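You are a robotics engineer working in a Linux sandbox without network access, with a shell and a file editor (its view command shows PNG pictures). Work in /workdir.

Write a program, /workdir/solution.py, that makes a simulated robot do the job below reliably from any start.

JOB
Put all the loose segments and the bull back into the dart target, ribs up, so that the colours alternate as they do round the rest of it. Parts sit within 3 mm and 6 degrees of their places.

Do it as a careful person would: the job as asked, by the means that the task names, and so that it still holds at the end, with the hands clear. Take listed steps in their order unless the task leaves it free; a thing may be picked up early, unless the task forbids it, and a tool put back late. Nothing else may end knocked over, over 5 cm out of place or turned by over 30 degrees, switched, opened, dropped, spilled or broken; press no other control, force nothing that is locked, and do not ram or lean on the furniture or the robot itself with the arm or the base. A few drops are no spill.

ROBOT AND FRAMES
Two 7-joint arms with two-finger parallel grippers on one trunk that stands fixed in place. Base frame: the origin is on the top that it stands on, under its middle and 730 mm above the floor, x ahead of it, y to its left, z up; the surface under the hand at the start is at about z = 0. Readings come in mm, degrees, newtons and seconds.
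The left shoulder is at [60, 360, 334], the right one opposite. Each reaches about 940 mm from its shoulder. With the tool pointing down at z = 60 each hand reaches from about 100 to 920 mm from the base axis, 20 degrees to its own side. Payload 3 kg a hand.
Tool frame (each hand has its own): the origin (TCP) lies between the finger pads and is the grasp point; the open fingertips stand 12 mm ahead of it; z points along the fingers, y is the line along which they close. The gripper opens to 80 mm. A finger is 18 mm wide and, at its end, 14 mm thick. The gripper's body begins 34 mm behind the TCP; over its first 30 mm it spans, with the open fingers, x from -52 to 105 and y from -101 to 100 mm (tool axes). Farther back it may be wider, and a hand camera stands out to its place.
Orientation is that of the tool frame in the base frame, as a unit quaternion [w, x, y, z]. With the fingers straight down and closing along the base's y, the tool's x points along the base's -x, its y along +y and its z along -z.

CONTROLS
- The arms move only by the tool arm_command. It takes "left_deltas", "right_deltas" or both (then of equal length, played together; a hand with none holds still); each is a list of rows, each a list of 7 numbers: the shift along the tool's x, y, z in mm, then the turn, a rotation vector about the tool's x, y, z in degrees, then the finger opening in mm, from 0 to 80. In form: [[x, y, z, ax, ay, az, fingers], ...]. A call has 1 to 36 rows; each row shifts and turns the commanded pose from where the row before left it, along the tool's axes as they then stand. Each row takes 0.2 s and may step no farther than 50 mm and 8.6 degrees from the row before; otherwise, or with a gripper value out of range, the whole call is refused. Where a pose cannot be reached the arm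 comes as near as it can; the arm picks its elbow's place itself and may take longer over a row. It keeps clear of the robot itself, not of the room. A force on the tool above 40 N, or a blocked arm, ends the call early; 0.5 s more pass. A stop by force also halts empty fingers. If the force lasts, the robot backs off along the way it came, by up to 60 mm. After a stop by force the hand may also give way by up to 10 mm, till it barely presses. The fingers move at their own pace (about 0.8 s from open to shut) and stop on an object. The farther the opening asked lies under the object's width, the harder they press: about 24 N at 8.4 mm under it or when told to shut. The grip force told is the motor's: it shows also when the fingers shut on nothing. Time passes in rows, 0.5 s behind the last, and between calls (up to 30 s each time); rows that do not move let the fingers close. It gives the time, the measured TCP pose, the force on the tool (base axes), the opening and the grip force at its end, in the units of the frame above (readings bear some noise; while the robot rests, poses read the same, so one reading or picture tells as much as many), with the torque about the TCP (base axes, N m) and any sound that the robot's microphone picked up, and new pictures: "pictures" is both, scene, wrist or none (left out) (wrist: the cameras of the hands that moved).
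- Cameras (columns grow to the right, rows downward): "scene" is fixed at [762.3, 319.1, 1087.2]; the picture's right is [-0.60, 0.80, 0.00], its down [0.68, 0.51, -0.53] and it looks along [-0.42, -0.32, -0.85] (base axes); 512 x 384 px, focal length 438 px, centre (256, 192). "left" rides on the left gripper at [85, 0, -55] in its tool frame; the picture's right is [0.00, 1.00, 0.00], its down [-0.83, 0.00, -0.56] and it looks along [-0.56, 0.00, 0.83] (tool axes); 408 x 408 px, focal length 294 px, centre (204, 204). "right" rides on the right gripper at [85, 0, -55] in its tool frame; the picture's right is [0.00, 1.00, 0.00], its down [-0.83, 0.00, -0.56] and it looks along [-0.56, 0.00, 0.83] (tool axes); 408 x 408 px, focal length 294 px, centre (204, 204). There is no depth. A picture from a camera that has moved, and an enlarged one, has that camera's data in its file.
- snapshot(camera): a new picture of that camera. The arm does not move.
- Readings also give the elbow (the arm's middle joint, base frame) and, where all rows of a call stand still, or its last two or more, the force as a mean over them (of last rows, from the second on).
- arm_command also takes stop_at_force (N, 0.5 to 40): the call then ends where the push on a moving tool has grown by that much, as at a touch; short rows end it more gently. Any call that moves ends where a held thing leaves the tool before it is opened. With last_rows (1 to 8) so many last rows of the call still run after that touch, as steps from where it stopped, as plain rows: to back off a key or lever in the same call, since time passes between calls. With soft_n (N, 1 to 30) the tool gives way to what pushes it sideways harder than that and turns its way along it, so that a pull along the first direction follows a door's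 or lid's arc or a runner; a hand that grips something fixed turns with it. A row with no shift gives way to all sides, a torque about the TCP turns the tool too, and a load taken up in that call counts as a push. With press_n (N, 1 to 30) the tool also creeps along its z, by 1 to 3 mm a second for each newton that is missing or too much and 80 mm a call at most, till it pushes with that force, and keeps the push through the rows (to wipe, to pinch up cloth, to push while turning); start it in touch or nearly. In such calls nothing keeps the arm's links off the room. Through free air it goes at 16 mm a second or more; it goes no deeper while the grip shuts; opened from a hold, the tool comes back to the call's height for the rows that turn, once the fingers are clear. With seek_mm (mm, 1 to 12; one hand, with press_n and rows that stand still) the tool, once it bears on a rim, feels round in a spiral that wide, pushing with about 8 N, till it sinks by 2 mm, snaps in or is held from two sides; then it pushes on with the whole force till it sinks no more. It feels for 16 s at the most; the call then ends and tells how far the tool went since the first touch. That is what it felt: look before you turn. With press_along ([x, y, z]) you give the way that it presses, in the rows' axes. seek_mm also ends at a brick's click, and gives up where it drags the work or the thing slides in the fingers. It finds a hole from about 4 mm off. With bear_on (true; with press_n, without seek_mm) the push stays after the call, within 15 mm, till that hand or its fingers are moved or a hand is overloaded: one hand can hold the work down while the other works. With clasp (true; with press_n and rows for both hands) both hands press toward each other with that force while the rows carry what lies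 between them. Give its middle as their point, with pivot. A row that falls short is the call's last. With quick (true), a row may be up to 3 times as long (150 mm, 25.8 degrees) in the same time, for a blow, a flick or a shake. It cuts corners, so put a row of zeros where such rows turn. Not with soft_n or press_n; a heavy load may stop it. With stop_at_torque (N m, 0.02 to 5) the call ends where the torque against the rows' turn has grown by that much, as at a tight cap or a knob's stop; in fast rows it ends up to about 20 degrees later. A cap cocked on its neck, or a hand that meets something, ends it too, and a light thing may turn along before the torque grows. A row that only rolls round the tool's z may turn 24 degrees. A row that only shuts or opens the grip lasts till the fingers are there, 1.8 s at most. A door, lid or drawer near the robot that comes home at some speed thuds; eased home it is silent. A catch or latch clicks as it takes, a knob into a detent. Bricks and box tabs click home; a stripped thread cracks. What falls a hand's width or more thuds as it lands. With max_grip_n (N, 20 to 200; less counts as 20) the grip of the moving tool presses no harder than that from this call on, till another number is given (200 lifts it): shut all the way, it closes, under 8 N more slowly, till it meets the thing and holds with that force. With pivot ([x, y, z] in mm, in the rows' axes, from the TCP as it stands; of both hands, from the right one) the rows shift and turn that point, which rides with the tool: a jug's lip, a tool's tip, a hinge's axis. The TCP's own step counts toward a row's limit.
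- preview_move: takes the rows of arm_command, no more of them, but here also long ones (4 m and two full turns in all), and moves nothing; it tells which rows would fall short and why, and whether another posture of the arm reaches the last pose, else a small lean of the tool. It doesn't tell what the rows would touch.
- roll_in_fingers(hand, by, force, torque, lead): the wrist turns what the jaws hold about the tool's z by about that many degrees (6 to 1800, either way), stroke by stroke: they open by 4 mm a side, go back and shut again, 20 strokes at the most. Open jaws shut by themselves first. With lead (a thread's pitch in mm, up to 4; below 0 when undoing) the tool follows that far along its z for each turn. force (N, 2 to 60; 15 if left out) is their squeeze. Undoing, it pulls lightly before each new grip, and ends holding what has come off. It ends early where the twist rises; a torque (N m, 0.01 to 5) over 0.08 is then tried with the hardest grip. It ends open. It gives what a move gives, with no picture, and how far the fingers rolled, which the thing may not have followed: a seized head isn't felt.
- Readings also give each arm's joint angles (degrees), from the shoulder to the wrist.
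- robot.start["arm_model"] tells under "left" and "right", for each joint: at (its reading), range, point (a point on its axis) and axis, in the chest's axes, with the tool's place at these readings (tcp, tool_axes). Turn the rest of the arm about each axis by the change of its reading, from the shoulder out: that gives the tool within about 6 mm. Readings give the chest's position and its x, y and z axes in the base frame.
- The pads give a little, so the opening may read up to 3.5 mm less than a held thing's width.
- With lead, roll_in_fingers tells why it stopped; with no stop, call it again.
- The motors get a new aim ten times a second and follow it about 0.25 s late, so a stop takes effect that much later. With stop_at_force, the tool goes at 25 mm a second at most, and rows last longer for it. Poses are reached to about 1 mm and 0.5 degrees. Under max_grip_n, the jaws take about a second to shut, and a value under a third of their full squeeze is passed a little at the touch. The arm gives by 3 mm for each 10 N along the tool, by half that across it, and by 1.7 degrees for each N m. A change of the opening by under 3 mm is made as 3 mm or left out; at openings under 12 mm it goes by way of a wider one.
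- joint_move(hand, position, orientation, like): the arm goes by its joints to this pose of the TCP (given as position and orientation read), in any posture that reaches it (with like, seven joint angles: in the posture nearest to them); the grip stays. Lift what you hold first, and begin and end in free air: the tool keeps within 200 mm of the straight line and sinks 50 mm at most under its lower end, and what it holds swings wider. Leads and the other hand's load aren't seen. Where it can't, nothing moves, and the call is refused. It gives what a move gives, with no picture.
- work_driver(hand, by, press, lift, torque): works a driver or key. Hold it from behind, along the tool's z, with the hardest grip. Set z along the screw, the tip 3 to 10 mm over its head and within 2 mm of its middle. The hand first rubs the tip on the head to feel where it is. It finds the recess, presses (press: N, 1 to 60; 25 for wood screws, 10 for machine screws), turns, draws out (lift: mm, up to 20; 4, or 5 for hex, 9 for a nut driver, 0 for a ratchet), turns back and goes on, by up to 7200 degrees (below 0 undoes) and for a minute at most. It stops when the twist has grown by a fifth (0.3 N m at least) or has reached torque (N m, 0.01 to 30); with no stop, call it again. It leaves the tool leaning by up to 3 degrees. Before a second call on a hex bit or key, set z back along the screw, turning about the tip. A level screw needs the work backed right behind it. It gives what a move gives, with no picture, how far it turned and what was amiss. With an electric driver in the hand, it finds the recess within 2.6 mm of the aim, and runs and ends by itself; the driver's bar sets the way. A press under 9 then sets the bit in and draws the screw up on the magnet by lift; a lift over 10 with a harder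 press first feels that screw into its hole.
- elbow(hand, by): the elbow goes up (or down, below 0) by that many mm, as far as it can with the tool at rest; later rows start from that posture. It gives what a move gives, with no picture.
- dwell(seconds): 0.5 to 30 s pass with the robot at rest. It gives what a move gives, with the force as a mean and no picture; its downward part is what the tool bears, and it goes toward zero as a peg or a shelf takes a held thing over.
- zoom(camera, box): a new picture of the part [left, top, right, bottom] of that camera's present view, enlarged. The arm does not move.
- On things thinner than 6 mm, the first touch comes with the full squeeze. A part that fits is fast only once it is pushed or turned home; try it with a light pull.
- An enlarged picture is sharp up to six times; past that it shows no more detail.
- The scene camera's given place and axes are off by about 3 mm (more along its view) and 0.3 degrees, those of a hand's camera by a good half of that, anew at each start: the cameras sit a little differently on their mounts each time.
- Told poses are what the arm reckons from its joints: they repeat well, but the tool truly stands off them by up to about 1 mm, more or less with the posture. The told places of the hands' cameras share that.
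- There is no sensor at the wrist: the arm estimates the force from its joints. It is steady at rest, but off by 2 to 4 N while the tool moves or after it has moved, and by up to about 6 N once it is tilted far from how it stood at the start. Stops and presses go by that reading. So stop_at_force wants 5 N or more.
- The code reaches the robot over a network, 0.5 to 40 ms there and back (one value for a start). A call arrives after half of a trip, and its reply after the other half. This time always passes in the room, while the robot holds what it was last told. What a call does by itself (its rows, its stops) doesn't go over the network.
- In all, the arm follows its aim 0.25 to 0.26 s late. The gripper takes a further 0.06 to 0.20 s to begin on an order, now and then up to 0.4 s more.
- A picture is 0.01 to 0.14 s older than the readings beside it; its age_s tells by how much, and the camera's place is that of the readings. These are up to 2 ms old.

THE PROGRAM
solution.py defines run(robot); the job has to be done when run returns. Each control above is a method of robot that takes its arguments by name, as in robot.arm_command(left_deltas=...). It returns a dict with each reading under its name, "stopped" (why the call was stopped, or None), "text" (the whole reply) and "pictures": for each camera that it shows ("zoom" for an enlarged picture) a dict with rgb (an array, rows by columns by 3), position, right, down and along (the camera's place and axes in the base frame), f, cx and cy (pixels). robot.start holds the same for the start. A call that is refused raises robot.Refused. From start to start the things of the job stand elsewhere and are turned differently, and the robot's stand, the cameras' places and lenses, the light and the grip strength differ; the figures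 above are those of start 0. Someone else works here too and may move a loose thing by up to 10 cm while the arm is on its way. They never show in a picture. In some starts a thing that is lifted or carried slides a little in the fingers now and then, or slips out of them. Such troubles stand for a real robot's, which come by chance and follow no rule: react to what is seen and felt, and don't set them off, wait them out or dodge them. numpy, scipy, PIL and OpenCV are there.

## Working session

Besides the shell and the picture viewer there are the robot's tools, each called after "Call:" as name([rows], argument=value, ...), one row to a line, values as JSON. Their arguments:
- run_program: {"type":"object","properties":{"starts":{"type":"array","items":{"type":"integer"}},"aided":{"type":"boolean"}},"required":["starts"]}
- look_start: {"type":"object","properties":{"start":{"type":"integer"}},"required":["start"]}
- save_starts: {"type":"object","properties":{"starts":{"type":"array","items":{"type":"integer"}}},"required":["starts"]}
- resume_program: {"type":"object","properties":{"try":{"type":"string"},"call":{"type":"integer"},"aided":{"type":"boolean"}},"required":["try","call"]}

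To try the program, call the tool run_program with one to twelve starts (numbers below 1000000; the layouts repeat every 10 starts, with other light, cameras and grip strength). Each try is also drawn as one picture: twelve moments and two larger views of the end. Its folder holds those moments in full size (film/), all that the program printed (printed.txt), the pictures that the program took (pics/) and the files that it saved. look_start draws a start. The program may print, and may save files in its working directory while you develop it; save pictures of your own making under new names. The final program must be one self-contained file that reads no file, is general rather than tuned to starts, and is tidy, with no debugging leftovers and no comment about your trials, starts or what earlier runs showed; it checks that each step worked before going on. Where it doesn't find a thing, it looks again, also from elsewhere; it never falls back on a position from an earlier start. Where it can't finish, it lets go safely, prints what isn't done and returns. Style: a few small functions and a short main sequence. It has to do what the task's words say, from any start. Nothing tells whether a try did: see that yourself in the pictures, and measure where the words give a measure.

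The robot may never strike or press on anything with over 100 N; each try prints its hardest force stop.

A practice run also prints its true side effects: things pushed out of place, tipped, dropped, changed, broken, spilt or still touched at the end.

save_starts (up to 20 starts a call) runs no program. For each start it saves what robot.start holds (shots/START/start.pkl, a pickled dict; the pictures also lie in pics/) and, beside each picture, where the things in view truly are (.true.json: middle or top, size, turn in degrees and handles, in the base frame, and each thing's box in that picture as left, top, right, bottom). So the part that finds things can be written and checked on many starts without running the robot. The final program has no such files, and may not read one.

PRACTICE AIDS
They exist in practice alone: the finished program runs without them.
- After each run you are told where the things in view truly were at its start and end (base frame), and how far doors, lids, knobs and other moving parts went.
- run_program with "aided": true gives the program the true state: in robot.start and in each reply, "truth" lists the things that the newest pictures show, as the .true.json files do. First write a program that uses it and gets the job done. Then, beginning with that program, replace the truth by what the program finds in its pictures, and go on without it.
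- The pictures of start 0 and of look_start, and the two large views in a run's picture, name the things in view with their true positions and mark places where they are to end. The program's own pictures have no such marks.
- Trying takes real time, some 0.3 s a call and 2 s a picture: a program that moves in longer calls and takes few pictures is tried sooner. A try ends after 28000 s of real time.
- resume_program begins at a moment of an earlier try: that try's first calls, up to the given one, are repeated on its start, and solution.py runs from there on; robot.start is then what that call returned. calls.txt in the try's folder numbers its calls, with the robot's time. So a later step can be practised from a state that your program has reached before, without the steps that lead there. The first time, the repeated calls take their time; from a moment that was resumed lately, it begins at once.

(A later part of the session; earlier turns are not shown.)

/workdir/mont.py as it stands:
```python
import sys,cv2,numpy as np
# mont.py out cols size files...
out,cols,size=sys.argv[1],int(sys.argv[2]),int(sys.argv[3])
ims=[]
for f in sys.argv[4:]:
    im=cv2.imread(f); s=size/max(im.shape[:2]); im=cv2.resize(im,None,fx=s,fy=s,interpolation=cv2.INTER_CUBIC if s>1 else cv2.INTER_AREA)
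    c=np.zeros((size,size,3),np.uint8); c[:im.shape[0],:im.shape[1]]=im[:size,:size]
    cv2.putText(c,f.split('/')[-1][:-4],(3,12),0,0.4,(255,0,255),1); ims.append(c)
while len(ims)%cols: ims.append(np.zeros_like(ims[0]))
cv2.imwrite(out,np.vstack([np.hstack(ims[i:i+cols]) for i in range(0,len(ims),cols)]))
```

View /workdir/start0/pics/000_scene.png

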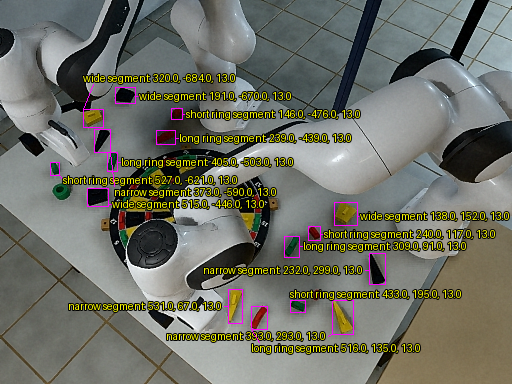

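```bash
cd /workdir; python3 -c "
import pickle,numpy as np,cv2
for f,o in (('runs/003_start0/e1.pkl','m1'),('runs/004_start0/e2.pkl','m2'),('runs/005_start1/e3.pkl','m3')):
    P=pickle.load(open(f,'rb')); print(f,[(k,v['rgb'].shape[:2],np.round(v['position']).tolist(),round(v['f'])) for k,v in P.items()])
    ims=[cv2.resize(v['rgb'],(300,300),interpolation=cv2.INTER_AREA) for v in P.values()]
    while len(ims)%6: ims.append(ims[0]*0)
    cv2.imwrite('pics/'+o+'.png',np.vstack([np.hstack(ims[i:i+6]) for i in range(0,len(ims),6)])[...,::-1])
"; cat shots/0/pics/000_scene.true.json | head -c 1500
```

```text
{"time_s": 0.0, "things": [{"name": "narrow segment", "centre": [393.0, 293.0, 13.0], "size": [30.0, 79.0, 26.0], "yaw": -33.0, "tilt": 0, "foot_top_z": [0.0, 26.0], "box": [332, 300, 353, 334]}, {"name": "short ring segment", "centre": [527.0, -621.0, 13.0], "size": [35.0, 16.0, 26.0], "yaw": 63.0, "tilt": 0, "foot_top_z": [0.0, 26.0], "box": [50, 162, 59, 175]}, {"name": "wide segment", "centre": [138.0, 152.0, 13.0], "size": [53.0, 53.0, 26.0], "yaw": 94.0, "tilt": 0, "foot_top_z": [0.0, 26.0], "box": [334, 202, 357, 225]}, {"name": "long ring segment", "centre": [309.0, 91.0, 13.0], "size": [58.0, 17.0, 26.0], "yaw": 7.0, "tilt": 0, "foot_top_z": [0.0, 26.0], "box": [284, 236, 299, 257]}, {"name": "narrow segment", "centre": [373.0, -590.0, 13.0], "size": [30.0, 79.0, 26.0], "yaw": 116.0, "tilt": 0, "foot_top_z": [0.0, 26.0], "box": [94, 129, 110, 152]}, {"name": "short ring segment", "centre": [146.0, -476.0, 13.0], "size": [35.0, 16.0, 26.0], "yaw": 172.0, "tilt": 0, "foot_top_z": [0.0, 26.0], "box": [171, 108, 182, 119]}, {"name": "wide segment", "centre": [515.0, -446.0, 13.0], "size": [53.0, 53.0, 26.0], "yaw": -132.0, "tilt": 0, "foot_top_z": [0.0, 26.0],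 "box": [87, 188, 108, 206]}, {"name": "long ring segment", "centre": [239.0, -439.0, 13.0], "size": [58.0, 17.0, 26.0], "yaw": -22.0, "tilt": 0, "foot_top_z": [0.0, 26.0], "box": [156, 130, 175, 144]}, {"name": "narrow segment", "centre": [531.0, 67.0, 13.0], "size": [30.0, 79.0, 26.0], "yaw": 116.0, "tilt": 0, "foTraceback (most recent call last):
  File "<string>", line 4, in <module>
    P=pickle.load(open(f,'rb')); print(f,[(k,v['rgb'].shape[:2],np.round(v['position']).tolist(),round(v['f'])) for k,v in P.items()])
                                             ~^^^^^^^
KeyError: 'rgb'
```

View /workdir/pics/m1.png

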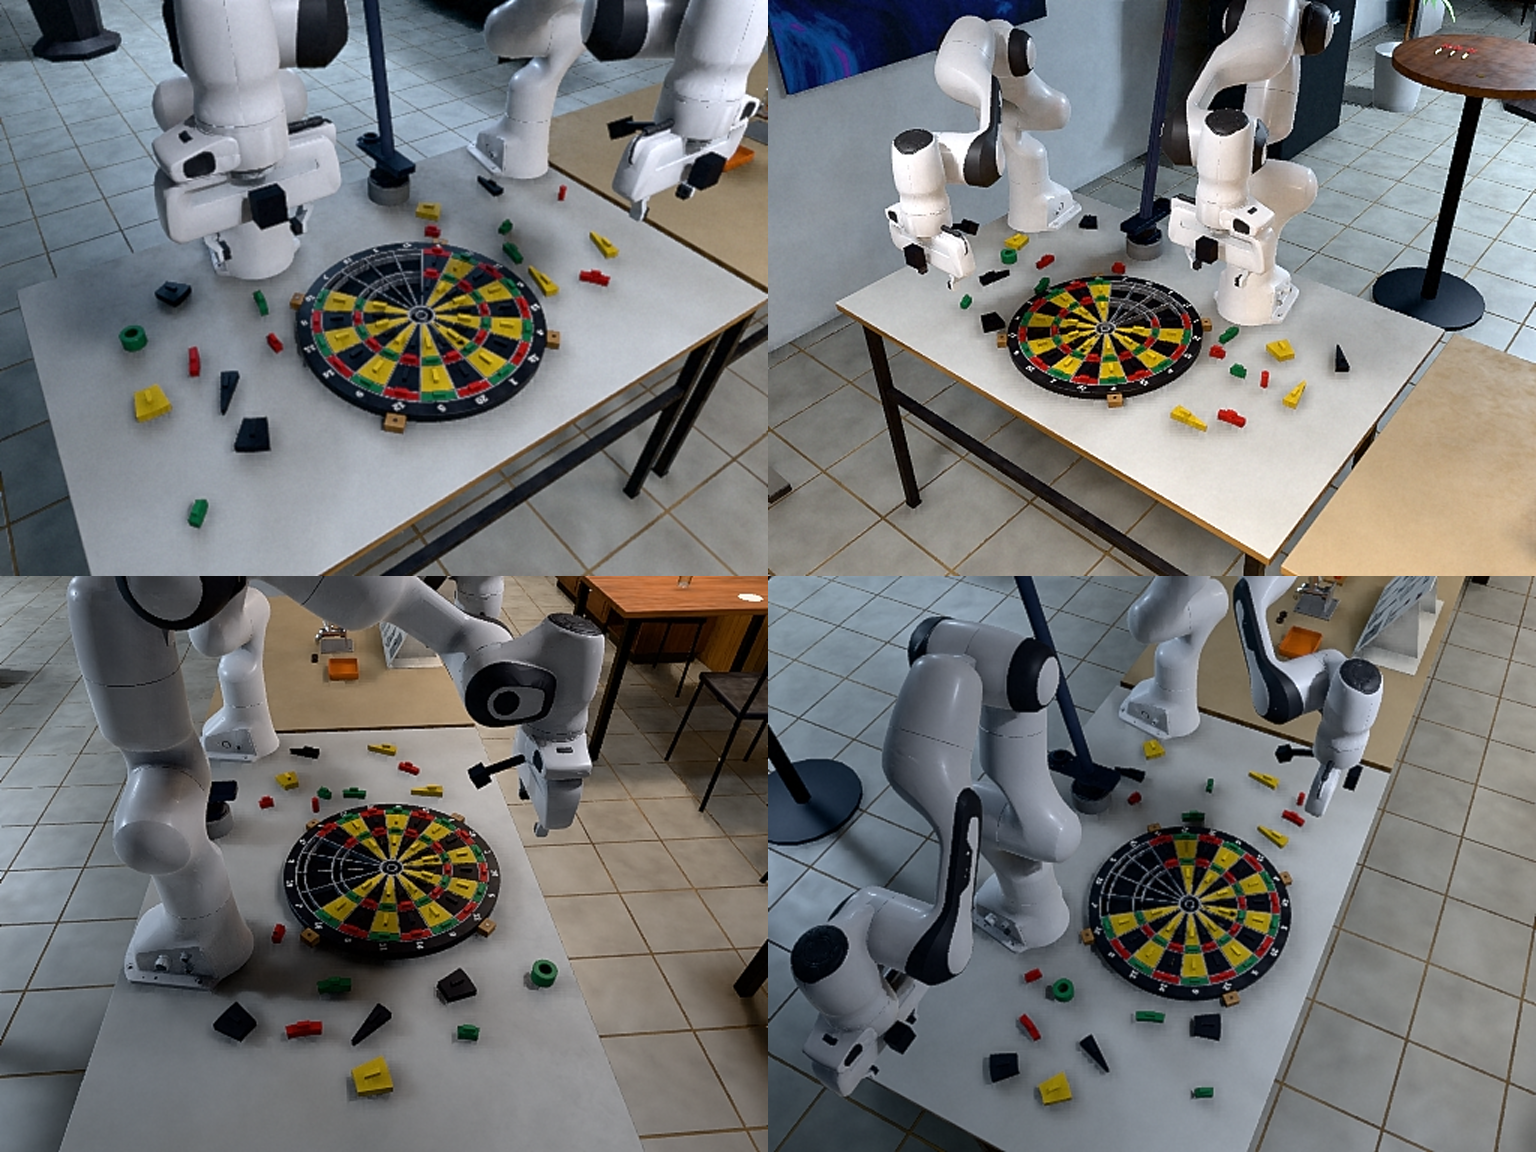

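View /workdir/pics/m2.png

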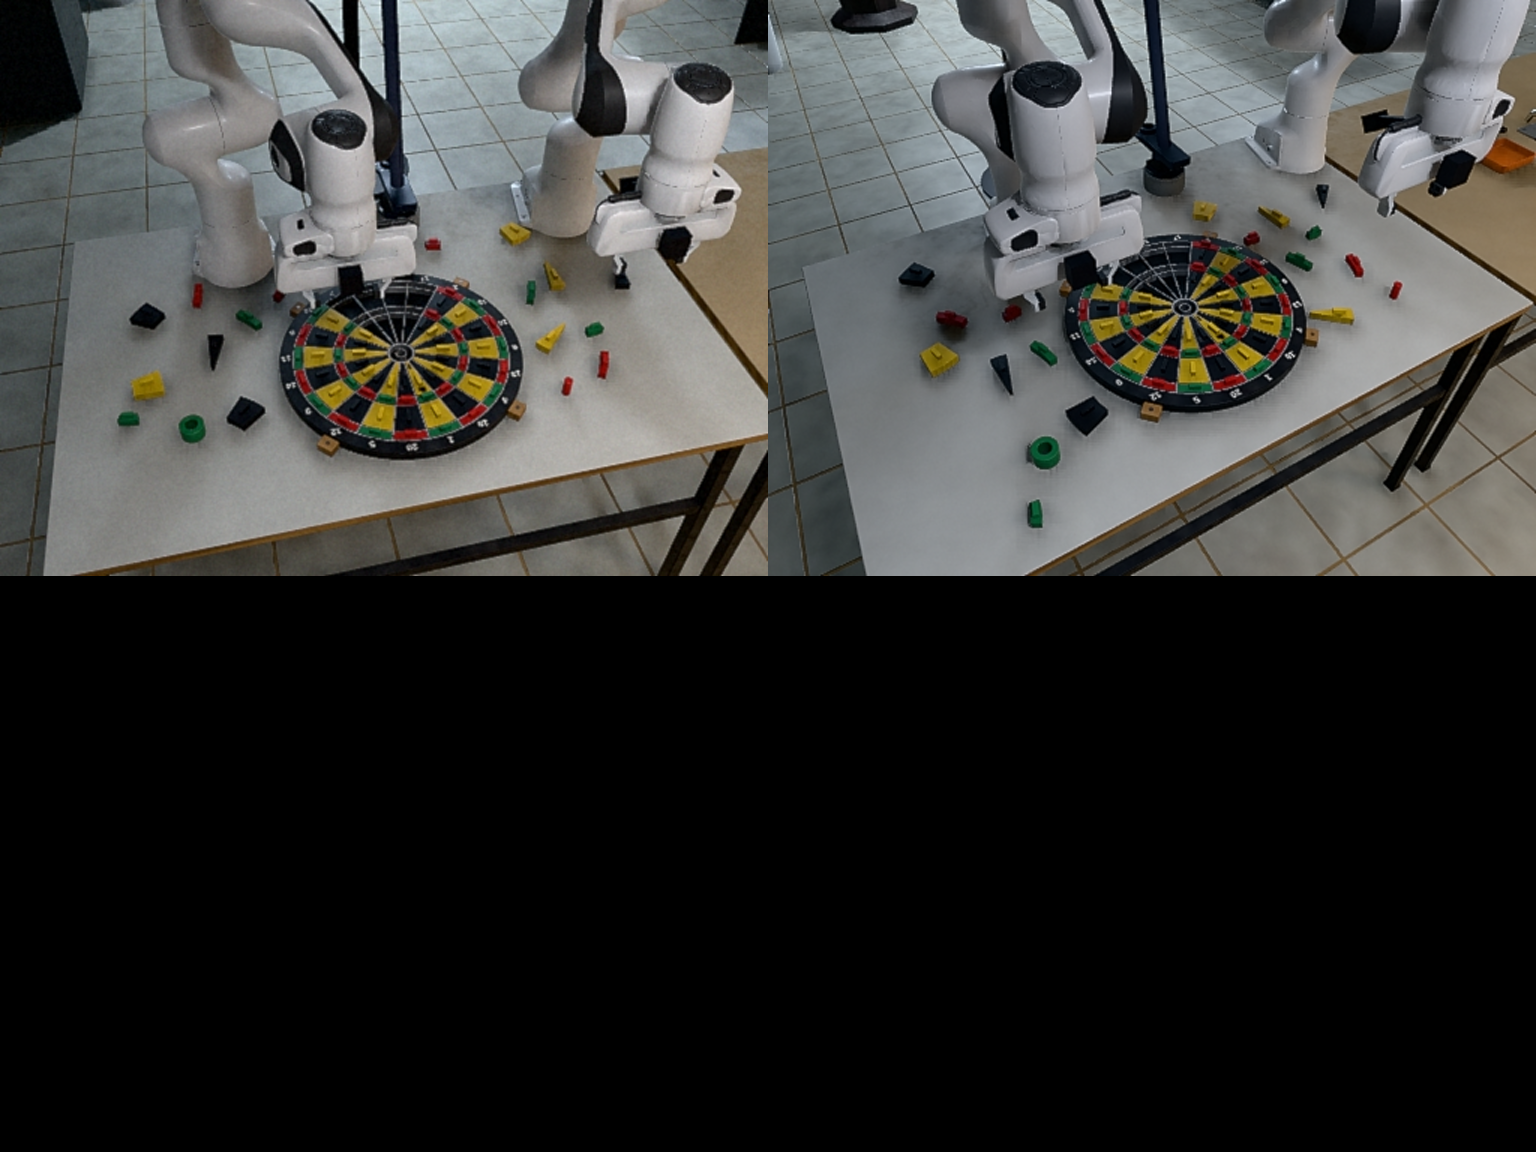

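View /workdir/pics/m3.png

```text
The path /workdir/pics/m3.png does not exist. Please provide a valid path.
```

```bash
cd /workdir; python3 -c "
import pickle,numpy as np,cv2
for f,o in (('runs/004_start0/e2.pkl','c2'),('runs/005_start1/e3.pkl','c3')):
    P=pickle.load(open(f,'rb')); P={k:v for k,v in P.items() if 'rgb' in v}; print(f,[(k,np.round(v['position']).tolist(),round(v['f'])) for k,v in P.items()])
    ims=[cv2.resize(v['rgb'],(200,200) if o=='c2' else (300,300),interpolation=cv2.INTER_AREA) for v in P.values()]
    n=8 if o=='c2' else 5
    while len(ims)%n: ims.append(ims[0]*0)
    cv2.imwrite('pics/'+o+'.png',np.vstack([np.hstack(ims[i:i+n]) for i in range(0,len(ims),n)])[...,::-1])
"
```

```text
runs/004_start0/e2.pkl [('narrow0', [393.0, 293.0, 234.0], 897), ('narrow1', [314.0, 387.0, 196.0], 897), ('narrow2', [299.0, 215.0, 195.0], 897), ('narrow3', [246.0, 281.0, 175.0], 897), ('long0', [309.0, 91.0, 233.0], 1180), ('long1', [230.0, 185.0, 196.0], 1180), ('long2', [214.0, 13.0, 196.0], 1180), ('long3', [156.0, 90.0, 172.0], 1180), ('short0', [432.0, 195.0, 233.0], 1603), ('short1', [354.0, 288.0, 196.0], 1603), ('short2', [338.0, 116.0, 195.0], 1603), ('short3', [280.0, 195.0, 172.0], 1603), ('plug0', [386.0, 218.0, 239.0], 1603), ('plug1', [306.0, 312.0, 201.0], 1603), ('plug2', [292.0, 138.0, 200.0], 1603), ('plug3', [233.0, 218.0, 177.0], 1603), ('wide0', [320.0, -684.0, 234.0], 1068), ('wide1', [242.0, -591.0, 197.0], 1068), ('wide2', [225.0, -764.0, 196.0], 1068), ('wide3', [168.0, -684.0, 171.0], 1068), ('ring0', [569.0, -537.0, 233.0], 1400), ('ring1', [491.0, -442.0, 196.0], 1400), ('ring2', [476.0, -616.0, 195.0], 1400), ('ring3', [416.0, -536.0, 171.0], 1400), ('bull0', [395.0, -191.0, 256.0], 1173), ('bull1', [350.0, -312.0, 215.0], 1173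), ('bull2', [273.0, -236.0, 215.0], 1173), ('treble0', [286.0, -192.0, 256.0], 1042), ('treble1', [243.0, -308.0, 218.0], 1042), ('treble2', [228.0, -297.0, 219.0], 1042), ('double0', [218.0, -269.0, 231.0], 938), ('double1', [201.0, -288.0, 224.0], 938), ('double2', [200.0, -287.0, 224.0], 938), ('filled0', [221.0, -290.0, 230.0], 938), ('filled1', [350.0, -421.0, 216.0], 938), ('filled2', [274.0, -344.0, 215.0], 938), ('filledd0', [395.0, -359.0, 255.0], 938), ('filledd1', [351.0, -482.0, 216.0], 938), ('filledd2', [274.0, -405.0, 216.0], 938)]Traceback (most recent call last):
  File "<string>", line 4, in <module>
    P=pickle.load(open(f,'rb')); P={k:v for k,v in P.items() if 'rgb' in v}; print(f,[(k,np.round(v['position']).tolist(),round(v['f'])) for k,v in P.items()])
                                                                ^^^^^^^^^^
ValueError: The truth value of an array with more than one element is ambiguous. Use a.any() or a.all()
```

View /workdir/pics/c2.png

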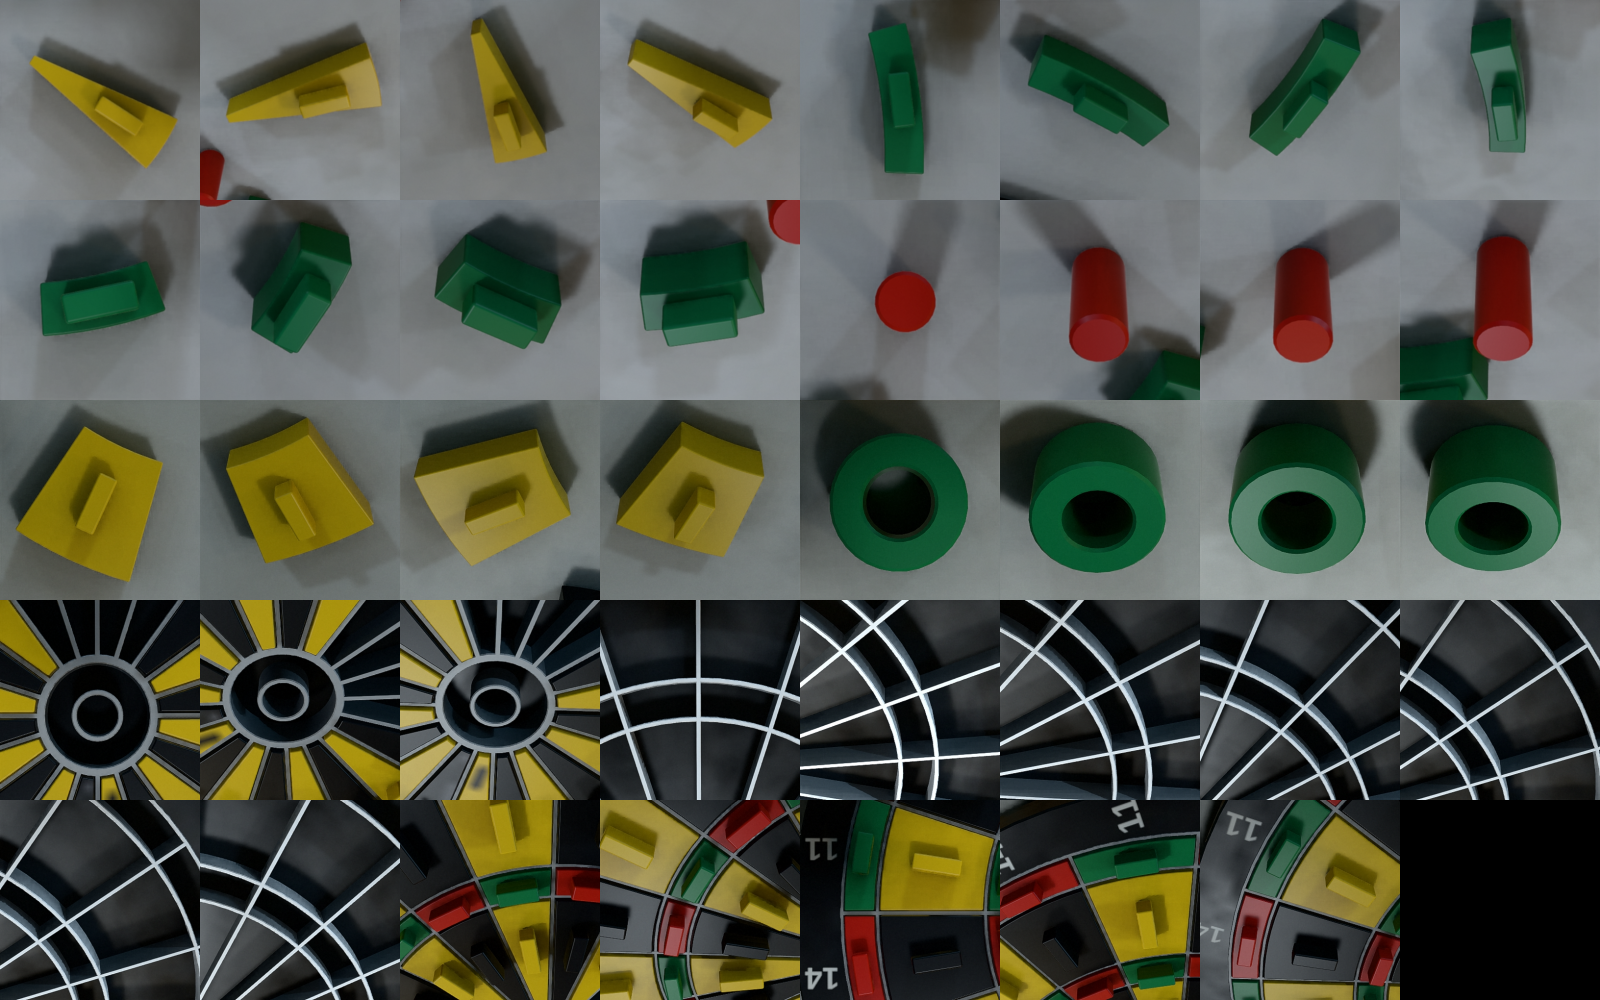

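View /workdir/pics/c3.png

```text
The path /workdir/pics/c3.png does not exist. Please provide a valid path.
```

```bash
cd /workdir; cat > lib1.py <<'EOF'
import numpy as np, pickle
from scipy.spatial.transform import Rotation as Rot
np.set_printoptions(precision=2,suppress=True,linewidth=200)
def quat2R(q): return Rot.from_quat([q[1],q[2],q[3],q[0]]).as_matrix()
DOWN=np.diag([-1.,1,-1])
def toolR(yaw,tilt=0):
    return Rot.from_euler('z',yaw,degrees=True).as_matrix()@DOWN@Rot.from_euler('y',tilt,degrees=True).as_matrix()
def e(a): return np.array([np.cos(np.radians(a)),np.sin(np.radians(a)),0])
Z=np.array([0,0,1.])
class Arm:
    def __init__(s,robot,hand):
        s.r=robot; s.h=hand; s.last=robot.start; s.open=80; s.p,s.R=s.pose(); s.yaw=0
    def pose(s): return np.array(s.last[s.h+'_position']),quat2R(s.last[s.h+'_orientation'])
    def go(s,p,yaw=None,op=None,step=45,**kw):
        if op is not None: s.open=op
        if yaw is None: yaw=s.yaw
        p=np.array(p,float)
        n=int(max(1,np.ceil(np.linalg.norm(p-s.p)/step),np.ceil(abs(yaw-s.yaw)/8)))
        rows=[];Rc=s.R
        for i in range(n):
            Rn=toolR(s.yaw+(yaw-s.yaw)*(i+1)/n)
            rows.append([*map(float,Rc.T@(p-s.p)/n),*map(float,Rot.from_matrix(Rc.T@Rn).as_rotvec(degrees=True)),s.open]); Rc=Rn
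        for i in range(0,n,36):
            s.last=s.r.arm_command(**{s.h+'_deltas':rows[i:i+36]},**kw)
        s.p,s.R,s.yaw=p,Rc,yaw
        if s.last['stopped'] or np.linalg.norm(s.pose()[0]-p)>3:
            if not kw: print('STOP',s.last['stopped'],p,s.pose()[0])
            s.p,s.R=s.pose()
        return s.last
    def shot(s,box=None):
        if box is None: return s.r.snapshot(camera=s.h)['pictures'][s.h]
        return s.r.zoom(camera=s.h,box=box)['pictures']['zoom']
EOF
cat lib1.py > solution.py; cat >> solution.py <<'EOF'
def run(robot):
    P={}
    L=Arm(robot,'left');A=Arm(robot,'right')
    L.go([330,480,420],20)
    C=np.array([400,-191,0.])
    def trial(A,name,c,yaw,off,tyaw,r,ang,pyaw,op,zg=29):
        g=np.array([*c,0])+e(yaw+90)*off
        A.go([*A.p[:2],150]); A.go(g+Z*100,tyaw,op); P[name+'_look']=A.shot()
        A.go(g+Z*zg); P[name+'_open']=A.shot()
        A.go(g+Z*zg,op=0); print(name,'grip',A.last[A.h+'_grip_width'],A.last[A.h+'_finger_force'],A.last[A.h+'_force'])
        A.go(g+Z*(zg+35)); P[name+'_held']=A.shot(); P[name+'_heldz']=A.shot([104,190,304,390])
        t=C+e(ang)*r
        A.go(g+Z*100); A.go(t+Z*100,pyaw); A.go(t+Z*(zg+36)); P[name+'_hover']=A.shot(); P[name+'_hoverz']=A.shot([104,190,304,390])
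        print(A.last[A.h+'_joint angles'])
        for d,a in (('rad',ang),('tan',ang+90)):
            for o in (0,.5,1,1.5,2,3,-.5,-1,-1.5,-2,-3):
                u=t+e(a)*o
                A.go(u+Z*(zg+32));A.go(u+Z*(zg+24)); p0=A.pose()[0]; f0=np.array(A.last[A.h+'_force'])
                A.go(u+Z*(zg+2),step=2,stop_at_force=5); p1=A.pose()[0]
                print(name,d,o,'told',np.array([(p0-t)@e(ang),(p0-t)@e(ang+90)]),np.array([(p1-t)@e(ang),(p1-t)@e(ang+90)]),'bottom %.1f'%(p1[2]-zg),np.array(A.last[A.h+'_force'])-f0,A.last[A.h+'_grip_width'])
                A.go([*A.p[:2],zg+32])
        A.go(t+Z*(zg+36)); P[name+'_hoverz2']=A.shot([104,190,304,390])
        A.go(t+Z*(zg+24));A.go(t+Z*(zg+2),step=2,stop_at_force=5); print(A.pose()[0]-t,A.last['text']); P[name+'_in']=A.shot()
        A.go(A.p,op=op-14); A.go(A.p+Z*50); P[name+'_done']=A.shot()
    trial(A,'wide',[515,-446],-132,.7,138,151.5,189,9,30)
    trial(A,'narrow',[373,-590],116,11.7,26,76.5,189,9,30)
    trial(A,'short',[527,-621],63,.5,63,115,171,-9+0-0+0+90-0-0-90+90-90+90-0-0-0,30) if 0 else None
    A.go([*A.p[:2],150]);A.go([330,-480,420],-20)
    trial(L,'short',[433,195],-78,.5,-78,115,171,81-0,30) if 0 else None
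    pickle.dump(P,open('p.pkl','wb'))
EOF
python3 -c "
import json
for t in json.load(open('shots/0/pics/000_scene.true.json'))['things']: print(t['name'],t['centre'],t['yaw'])"
```

```text
narrow segment [393.0, 293.0, 13.0] -33.0
short ring segment [527.0, -621.0, 13.0] 63.0
wide segment [138.0, 152.0, 13.0] 94.0
long ring segment [309.0, 91.0, 13.0] 7.0
narrow segment [373.0, -590.0, 13.0] 116.0
short ring segment [146.0, -476.0, 13.0] 172.0
wide segment [515.0, -446.0, 13.0] -132.0
long ring segment [239.0, -439.0, 13.0] -22.0
narrow segment [531.0, 67.0, 13.0] 116.0
short ring segment [433.0, 195.0, 13.0] -78.0
wide segment [320.0, -684.0, 13.0] -115.0
long ring segment [405.0, -503.0, 13.0] 34.0
narrow segment [232.0, 299.0, 13.0] -44.0
short ring segment [240.0, 117.0, 13.0] 70.0
wide segment [191.0, -670.0, 13.0] -159.0
long ring segment [516.0, 135.0, 13.0] -174.0
```

```bash
cd /workdir; python3 - <<'EOF'
s=open('solution.py').read()
i=s.index("    trial(A,'wide'")
s=s[:i]+'''    trial(A,'wide',[515,-446],-132,.7,138,151.5,153,-27,30)
    trial(A,'narrow',[373,-590],116,11.7,26,76.5,189,9,30)
    trial(A,'short',[527,-621],63,.5,63,115,171,81,30)
    trial(A,'long',[405,-503],34,1,34,188,153,63,30)
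    pickle.dump(P,open('p.pkl','wb'))
'''
open('solution.py','w').write(s)
EOF
tail -12 solution.py
```

```text
                A.go(u+Z*(zg+32));A.go(u+Z*(zg+24)); p0=A.pose()[0]; f0=np.array(A.last[A.h+'_force'])
                A.go(u+Z*(zg+2),step=2,stop_at_force=5); p1=A.pose()[0]
                print(name,d,o,'told',np.array([(p0-t)@e(ang),(p0-t)@e(ang+90)]),np.array([(p1-t)@e(ang),(p1-t)@e(ang+90)]),'bottom %.1f'%(p1[2]-zg),np.array(A.last[A.h+'_force'])-f0,A.last[A.h+'_grip_width'])
                A.go([*A.p[:2],zg+32])
        A.go(t+Z*(zg+36)); P[name+'_hoverz2']=A.shot([104,190,304,390])
        A.go(t+Z*(zg+24));A.go(t+Z*(zg+2),step=2,stop_at_force=5); print(A.pose()[0]-t,A.last['text']); P[name+'_in']=A.shot()
        A.go(A.p,op=op-14); A.go(A.p+Z*50); P[name+'_done']=A.shot()
    trial(A,'wide',[515,-446],-132,.7,138,151.5,153,-27,30)
    trial(A,'narrow',[373,-590],116,11.7,26,76.5,189,9,30)
    trial(A,'short',[527,-621],63,.5,63,115,171,81,30)
    trial(A,'long',[405,-503],34,1,34,188,153,63,30)
    pickle.dump(P,open('p.pkl','wb'))
```

Call:
run_program(starts=[0], aided=true)

```text
start 0: the program crashed; ended at 109 s after 115 calls; force stops 0; side effects: none; picture: runs/008_start0/film.png
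truly, at the start (base frame, mm): narrow segment middle [393.0, 293.0, 13.0], turned -33.0 degrees; short ring segment middle [527.0, -621.0, 13.0], turned 63.0 degrees; wide segment middle [138.0, 152.0, 13.0], turned 94.0 degrees; long ring segment middle [309.0, 91.0, 13.0], turned 7.0 degrees; narrow segment middle [373.0, -590.0, 13.0], turned 116.0 degrees; short ring segment middle [146.0, -476.0, 13.0], turned 172.0 degrees; wide segment middle [515.0, -446.0, 13.0], turned -132.0 degrees; long ring segment middle [239.0, -439.0, 13.0], turned -22.0 degrees; narrow segment middle [531.0, 67.0, 13.0], turned 116.0 degrees; short ring segment middle [433.0, 195.0, 13.0], turned -78.0 degrees; wide segment middle [320.0, -684.0, 13.0], turned -115.0 degrees; long ring segment middle [405.0, -503.0, 13.0], turned 34.0 degrees; narrow segment middle [232.0, 299.0, 13.0], turned -44.0 degrees; short ring segment middle [240.0, 117.0, 13.0], turned 70.0 degrees; wide segment middle [191.0, -670.0, 13.0], turned -159.0 degrees; long ring segment middle [516.0, 135.0, 13.0], turned -174.0 degrees
truly, at the end (base frame, mm): narrow segment middle [393.0, 293.0, 13.0], turned -33.0 degrees; short ring segment middle [527.0, -621.0, 13.0], turned 63.0 degrees; wide segment middle [138.0, 152.0, 13.0], turned 94.0 degrees; long ring segment middle [309.0, 91.0, 13.0], turned 7.0 degrees; narrow segment middle [373.0, -590.0, 13.0], turned 116.0 degrees; wide segment middle [265.0, -122.0, 21.0], turned 63.0 degrees; long ring segment middle [239.0, -439.0, 13.0], turned -22.0 degrees; narrow segment middle [531.0, 67.0, 13.0], turned 116.0 degrees; short ring segment middle [433.0, 195.0, 13.0], turned -78.0 degrees; wide segment middle [320.0, -684.0, 13.0], turned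 -115.0 degrees; long ring segment middle [405.0, -503.0, 13.0], turned 34.0 degrees; narrow segment middle [232.0, 299.0, 13.0], turned -44.0 degrees; short ring segment middle [240.0, 117.0, 13.0], turned 70.0 degrees; wide segment middle [191.0, -670.0, 13.0], turned -159.0 degrees; long ring segment middle [516.0, 135.0, 13.0], turned -174.0 degrees; bull ring middle [569.0, -536.0, 13.0], turned 28.0 degrees
.51] bottom 21.6 [0.4 0.  0.2] 7.4
wide tan 2 told [0.01 1.33] [-0.8   1.81] bottom 21.4 [ 0.   0.6 -0.5] 7.4
wide tan 3 told [0.58 2.63] [0.72 2.59] bottom 21.5 [-0.2  1.1  1.7] 7.4
wide tan -0.5 told [-0.61  0.34] [-0.83 -0.11] bottom 21.4 [0.3 0.4 0.2] 7.4
wide tan -1 told [ 1.37 -0.9 ] [ 0.03 -1.35] bottom 7.7 [ 0.9  0.  -0.5] 7.4
wide tan -1.5 told [ 0.74 -0.54] [-0.1  -1.31] bottom 7.5 [-0.2  0.9 -0.7] 7.4
wide tan -2 told [ 0.84 -1.84] [ 0.25 -1.35] bottom 7.3 [ 1.2 -0.3  0.5] 7.4
wide tan -3 told [ 0.58 -3.09] [ 0.13 -3.32] bottom 21.3 [0.2 0.  1.5] 7.4
[-0.01  1.12 36.6 ] time: 103.6
left_position: [330.2, 480.2, 420.1]
left_orientation: [0.0, -0.171, 0.985, 0.002]
left_force: [0.5, 0.1, 1.0]
left_moment: [-0.2, -0.02, -0.03]
left_grip_width: 80.0
left_finger_force: 0.0
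left_joint angles: [-3.6, -51.0, -14.6, 147.4, -11.6, 82.8, 8.3]
left_elbow: [-136.1, 369.0, 595.1]
right_position: [265.0, -121.1, 36.6]
right_orientation: [0.001, 0.232, 0.973, -0.002]
right_force: [-0.1, -0.6, 0.8]
right_moment: [0.21, -0.07, 0.03]
right_grip_width: 7.4
right_finger_force: 23.8
right_joint angles: [20.3, 13.5, 15.7, 164.2, -52.1, 4.8, 114.5]
right_elbow: [193.8, -286.9, 623.1]
right joints allow a turn about the tool's z of: [90.0, -340.0]
chest position: [-0.0, 0.1, 334.2]
chest axes: [[1.0, 0.0, 0.0], [0.0, 1.0, 0.0], [0.0, 0.0, 1.0]]
stopped in row 10 (right hand): the force on the tool changed by as much as was asked; the commanded pose now lies on the row's line, as far along as the tool got
STOP None [ 362.48 -595.13  100.  ] [ 291.  -243.2  137.4]
Traceback (most recent call last):
  File "solution.py", line 58, in run
    trial(A,'narrow',[373,-590],116,11.7,26,76.5,189,9,30)
    ~~~~~^^^^^^^^^^^^^^^^^^^^^^^^^^^^^^^^^^^^^^^^^^^^^^^^^
  File "solution.py", line 41, in trial
    A.go(g+Z*zg); P[name+'_open']=A.shot()
    ~~~~^^^^^^^^
  File "solution.py", line 24, in go
    s.last=s.r.arm_command(**{s.h+'_deltas':rows[i:i+36]},**kw)
           ~~~~~~~~~~~~~~~^^^^^^^^^^^^^^^^^^^^^^^^^^^^^^^^^^^^^
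Refused: row 1 steps farther than a row can; nothing moved
```

```bash
cd /workdir; head -30 runs/008_start0/printed.txt; ls runs/008_start0/pics; python3 mont.py pics/a.png 3 500 runs/008_start0/pics/*.png
```

```text
wide grip 7.4 23.3 [0.7, -0.2, 0.4]
[-3.2, 6.0, 43.3, 168.9, -32.1, 7.8, 98.4]
wide rad 0 told [0.02 0.43] [-0.16 -0.1 ] bottom 21.4 [-0.4  0.2  0.6] 7.4
wide rad 0.5 told [0.64 1.2 ] [0.55 0.93] bottom 21.2 [ 0.6 -0.7  0.2] 7.4
wide rad 1 told [ 1.32 -0.14] [ 0.7  -0.68] bottom 16.6 [0.2 2.1 0.1] 7.4
wide rad 1.5 told [2.34 0.72] [1.63 0.58] bottom 21.7 [ 0.  -0.8  0.6] 7.4
wide rad 2 told [ 2.12 -0.18] [ 2.13 -0.62] bottom 21.1 [ 0.9 -0.1  0. ] 7.4
wide rad 3 told [2.92 0.46] [ 2.75 -0.3 ] bottom 20.8 [ 0.2 -0.8  6.6] 7.4
wide rad -0.5 told [-0.26  0.97] [-0.38  0.12] bottom 21.9 [-0.6  0.4  0.2] 7.4
wide rad -1 told [-1.1   0.65] [-1.19  0.83] bottom 22.1 [ 1.  -0.8  0.5] 7.4
wide rad -1.5 told [-1.15  0.74] [-1.36 -0.16] bottom 22.0 [-0.8  0.4  0.6] 7.4
wide rad -2 told [-1.68  0.02] [-1.9  -0.43] bottom 22.1 [-0.5  0.7  0.1] 7.4
wide rad -3 told [-3.16  0.5 ] [-3.29  0.54] bottom 22.1 [-0.7  0.2 -0.3] 7.4
wide tan 0 told [1.   0.26] [-0.02 -0.59] bottom 7.9 [-0.1  0.1  0.4] 7.4
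wide tan 0.5 told [0.46 1.11] [0.28 1.02] bottom 21.8 [0.9 0.9 0.2] 7.4
wide tan 1 told [0.99 1.38] [0.46 1.33] bottom 21.3 [-1.5 -1.   5.9] 7.4
wide tan 1.5 told [-0.03  1.19] [0.14 1.51] bottom 21.6 [0.4 0.  0.2] 7.4
wide tan 2 told [0.01 1.33] [-0.8   1.81] bottom 21.4 [ 0.   0.6 -0.5] 7.4
wide tan 3 told [0.58 2.63] [0.72 2.59] bottom 21.5 [-0.2  1.1  1.7] 7.4
wide tan -0.5 told [-0.61  0.34] [-0.83 -0.11] bottom 21.4 [0.3 0.4 0.2] 7.4
wide tan -1 told [ 1.37 -0.9 ] [ 0.03 -1.35] bottom 7.7 [ 0.9  0.  -0.5] 7.4
wide tan -1.5 told [ 0.74 -0.54] [-0.1  -1.31] bottom 7.5 [-0.2  0.9 -0.7] 7.4
wide tan -2 told [ 0.84 -1.84] [ 0.25 -1.35] bottom 7.3 [ 1.2 -0.3  0.5] 7.4
wide tan -3 told [ 0.58 -3.09] [ 0.13 -3.32] bottom 21.3 [0.2 0.  1.5] 7.4
[-0.01  1.12 36.6 ] time: 103.6
left_position: [330.2, 480.2, 420.1]
left_orientation: [0.0, -0.171, 0.985, 0.002]
left_force: [0.5, 0.1, 1.0]
left_moment: [-0.2, -0.02, -0.03]
left_grip_width: 80.0
000_left.json
000_left.png
000_right.json
000_right.png
000_scene.json
000_scene.png
005_right.json
005_right.png
007_right.json
007_right.png
010_right.json
010_right.png
011_zoom.json
011_zoom.png
016_right.json
016_right.png
017_zoom.json
017_zoom.png
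121_zoom.json
121_zoom.png
125_right.json
125_right.png
128_right.json
128_right.png
132_right.json
132_right.png
```

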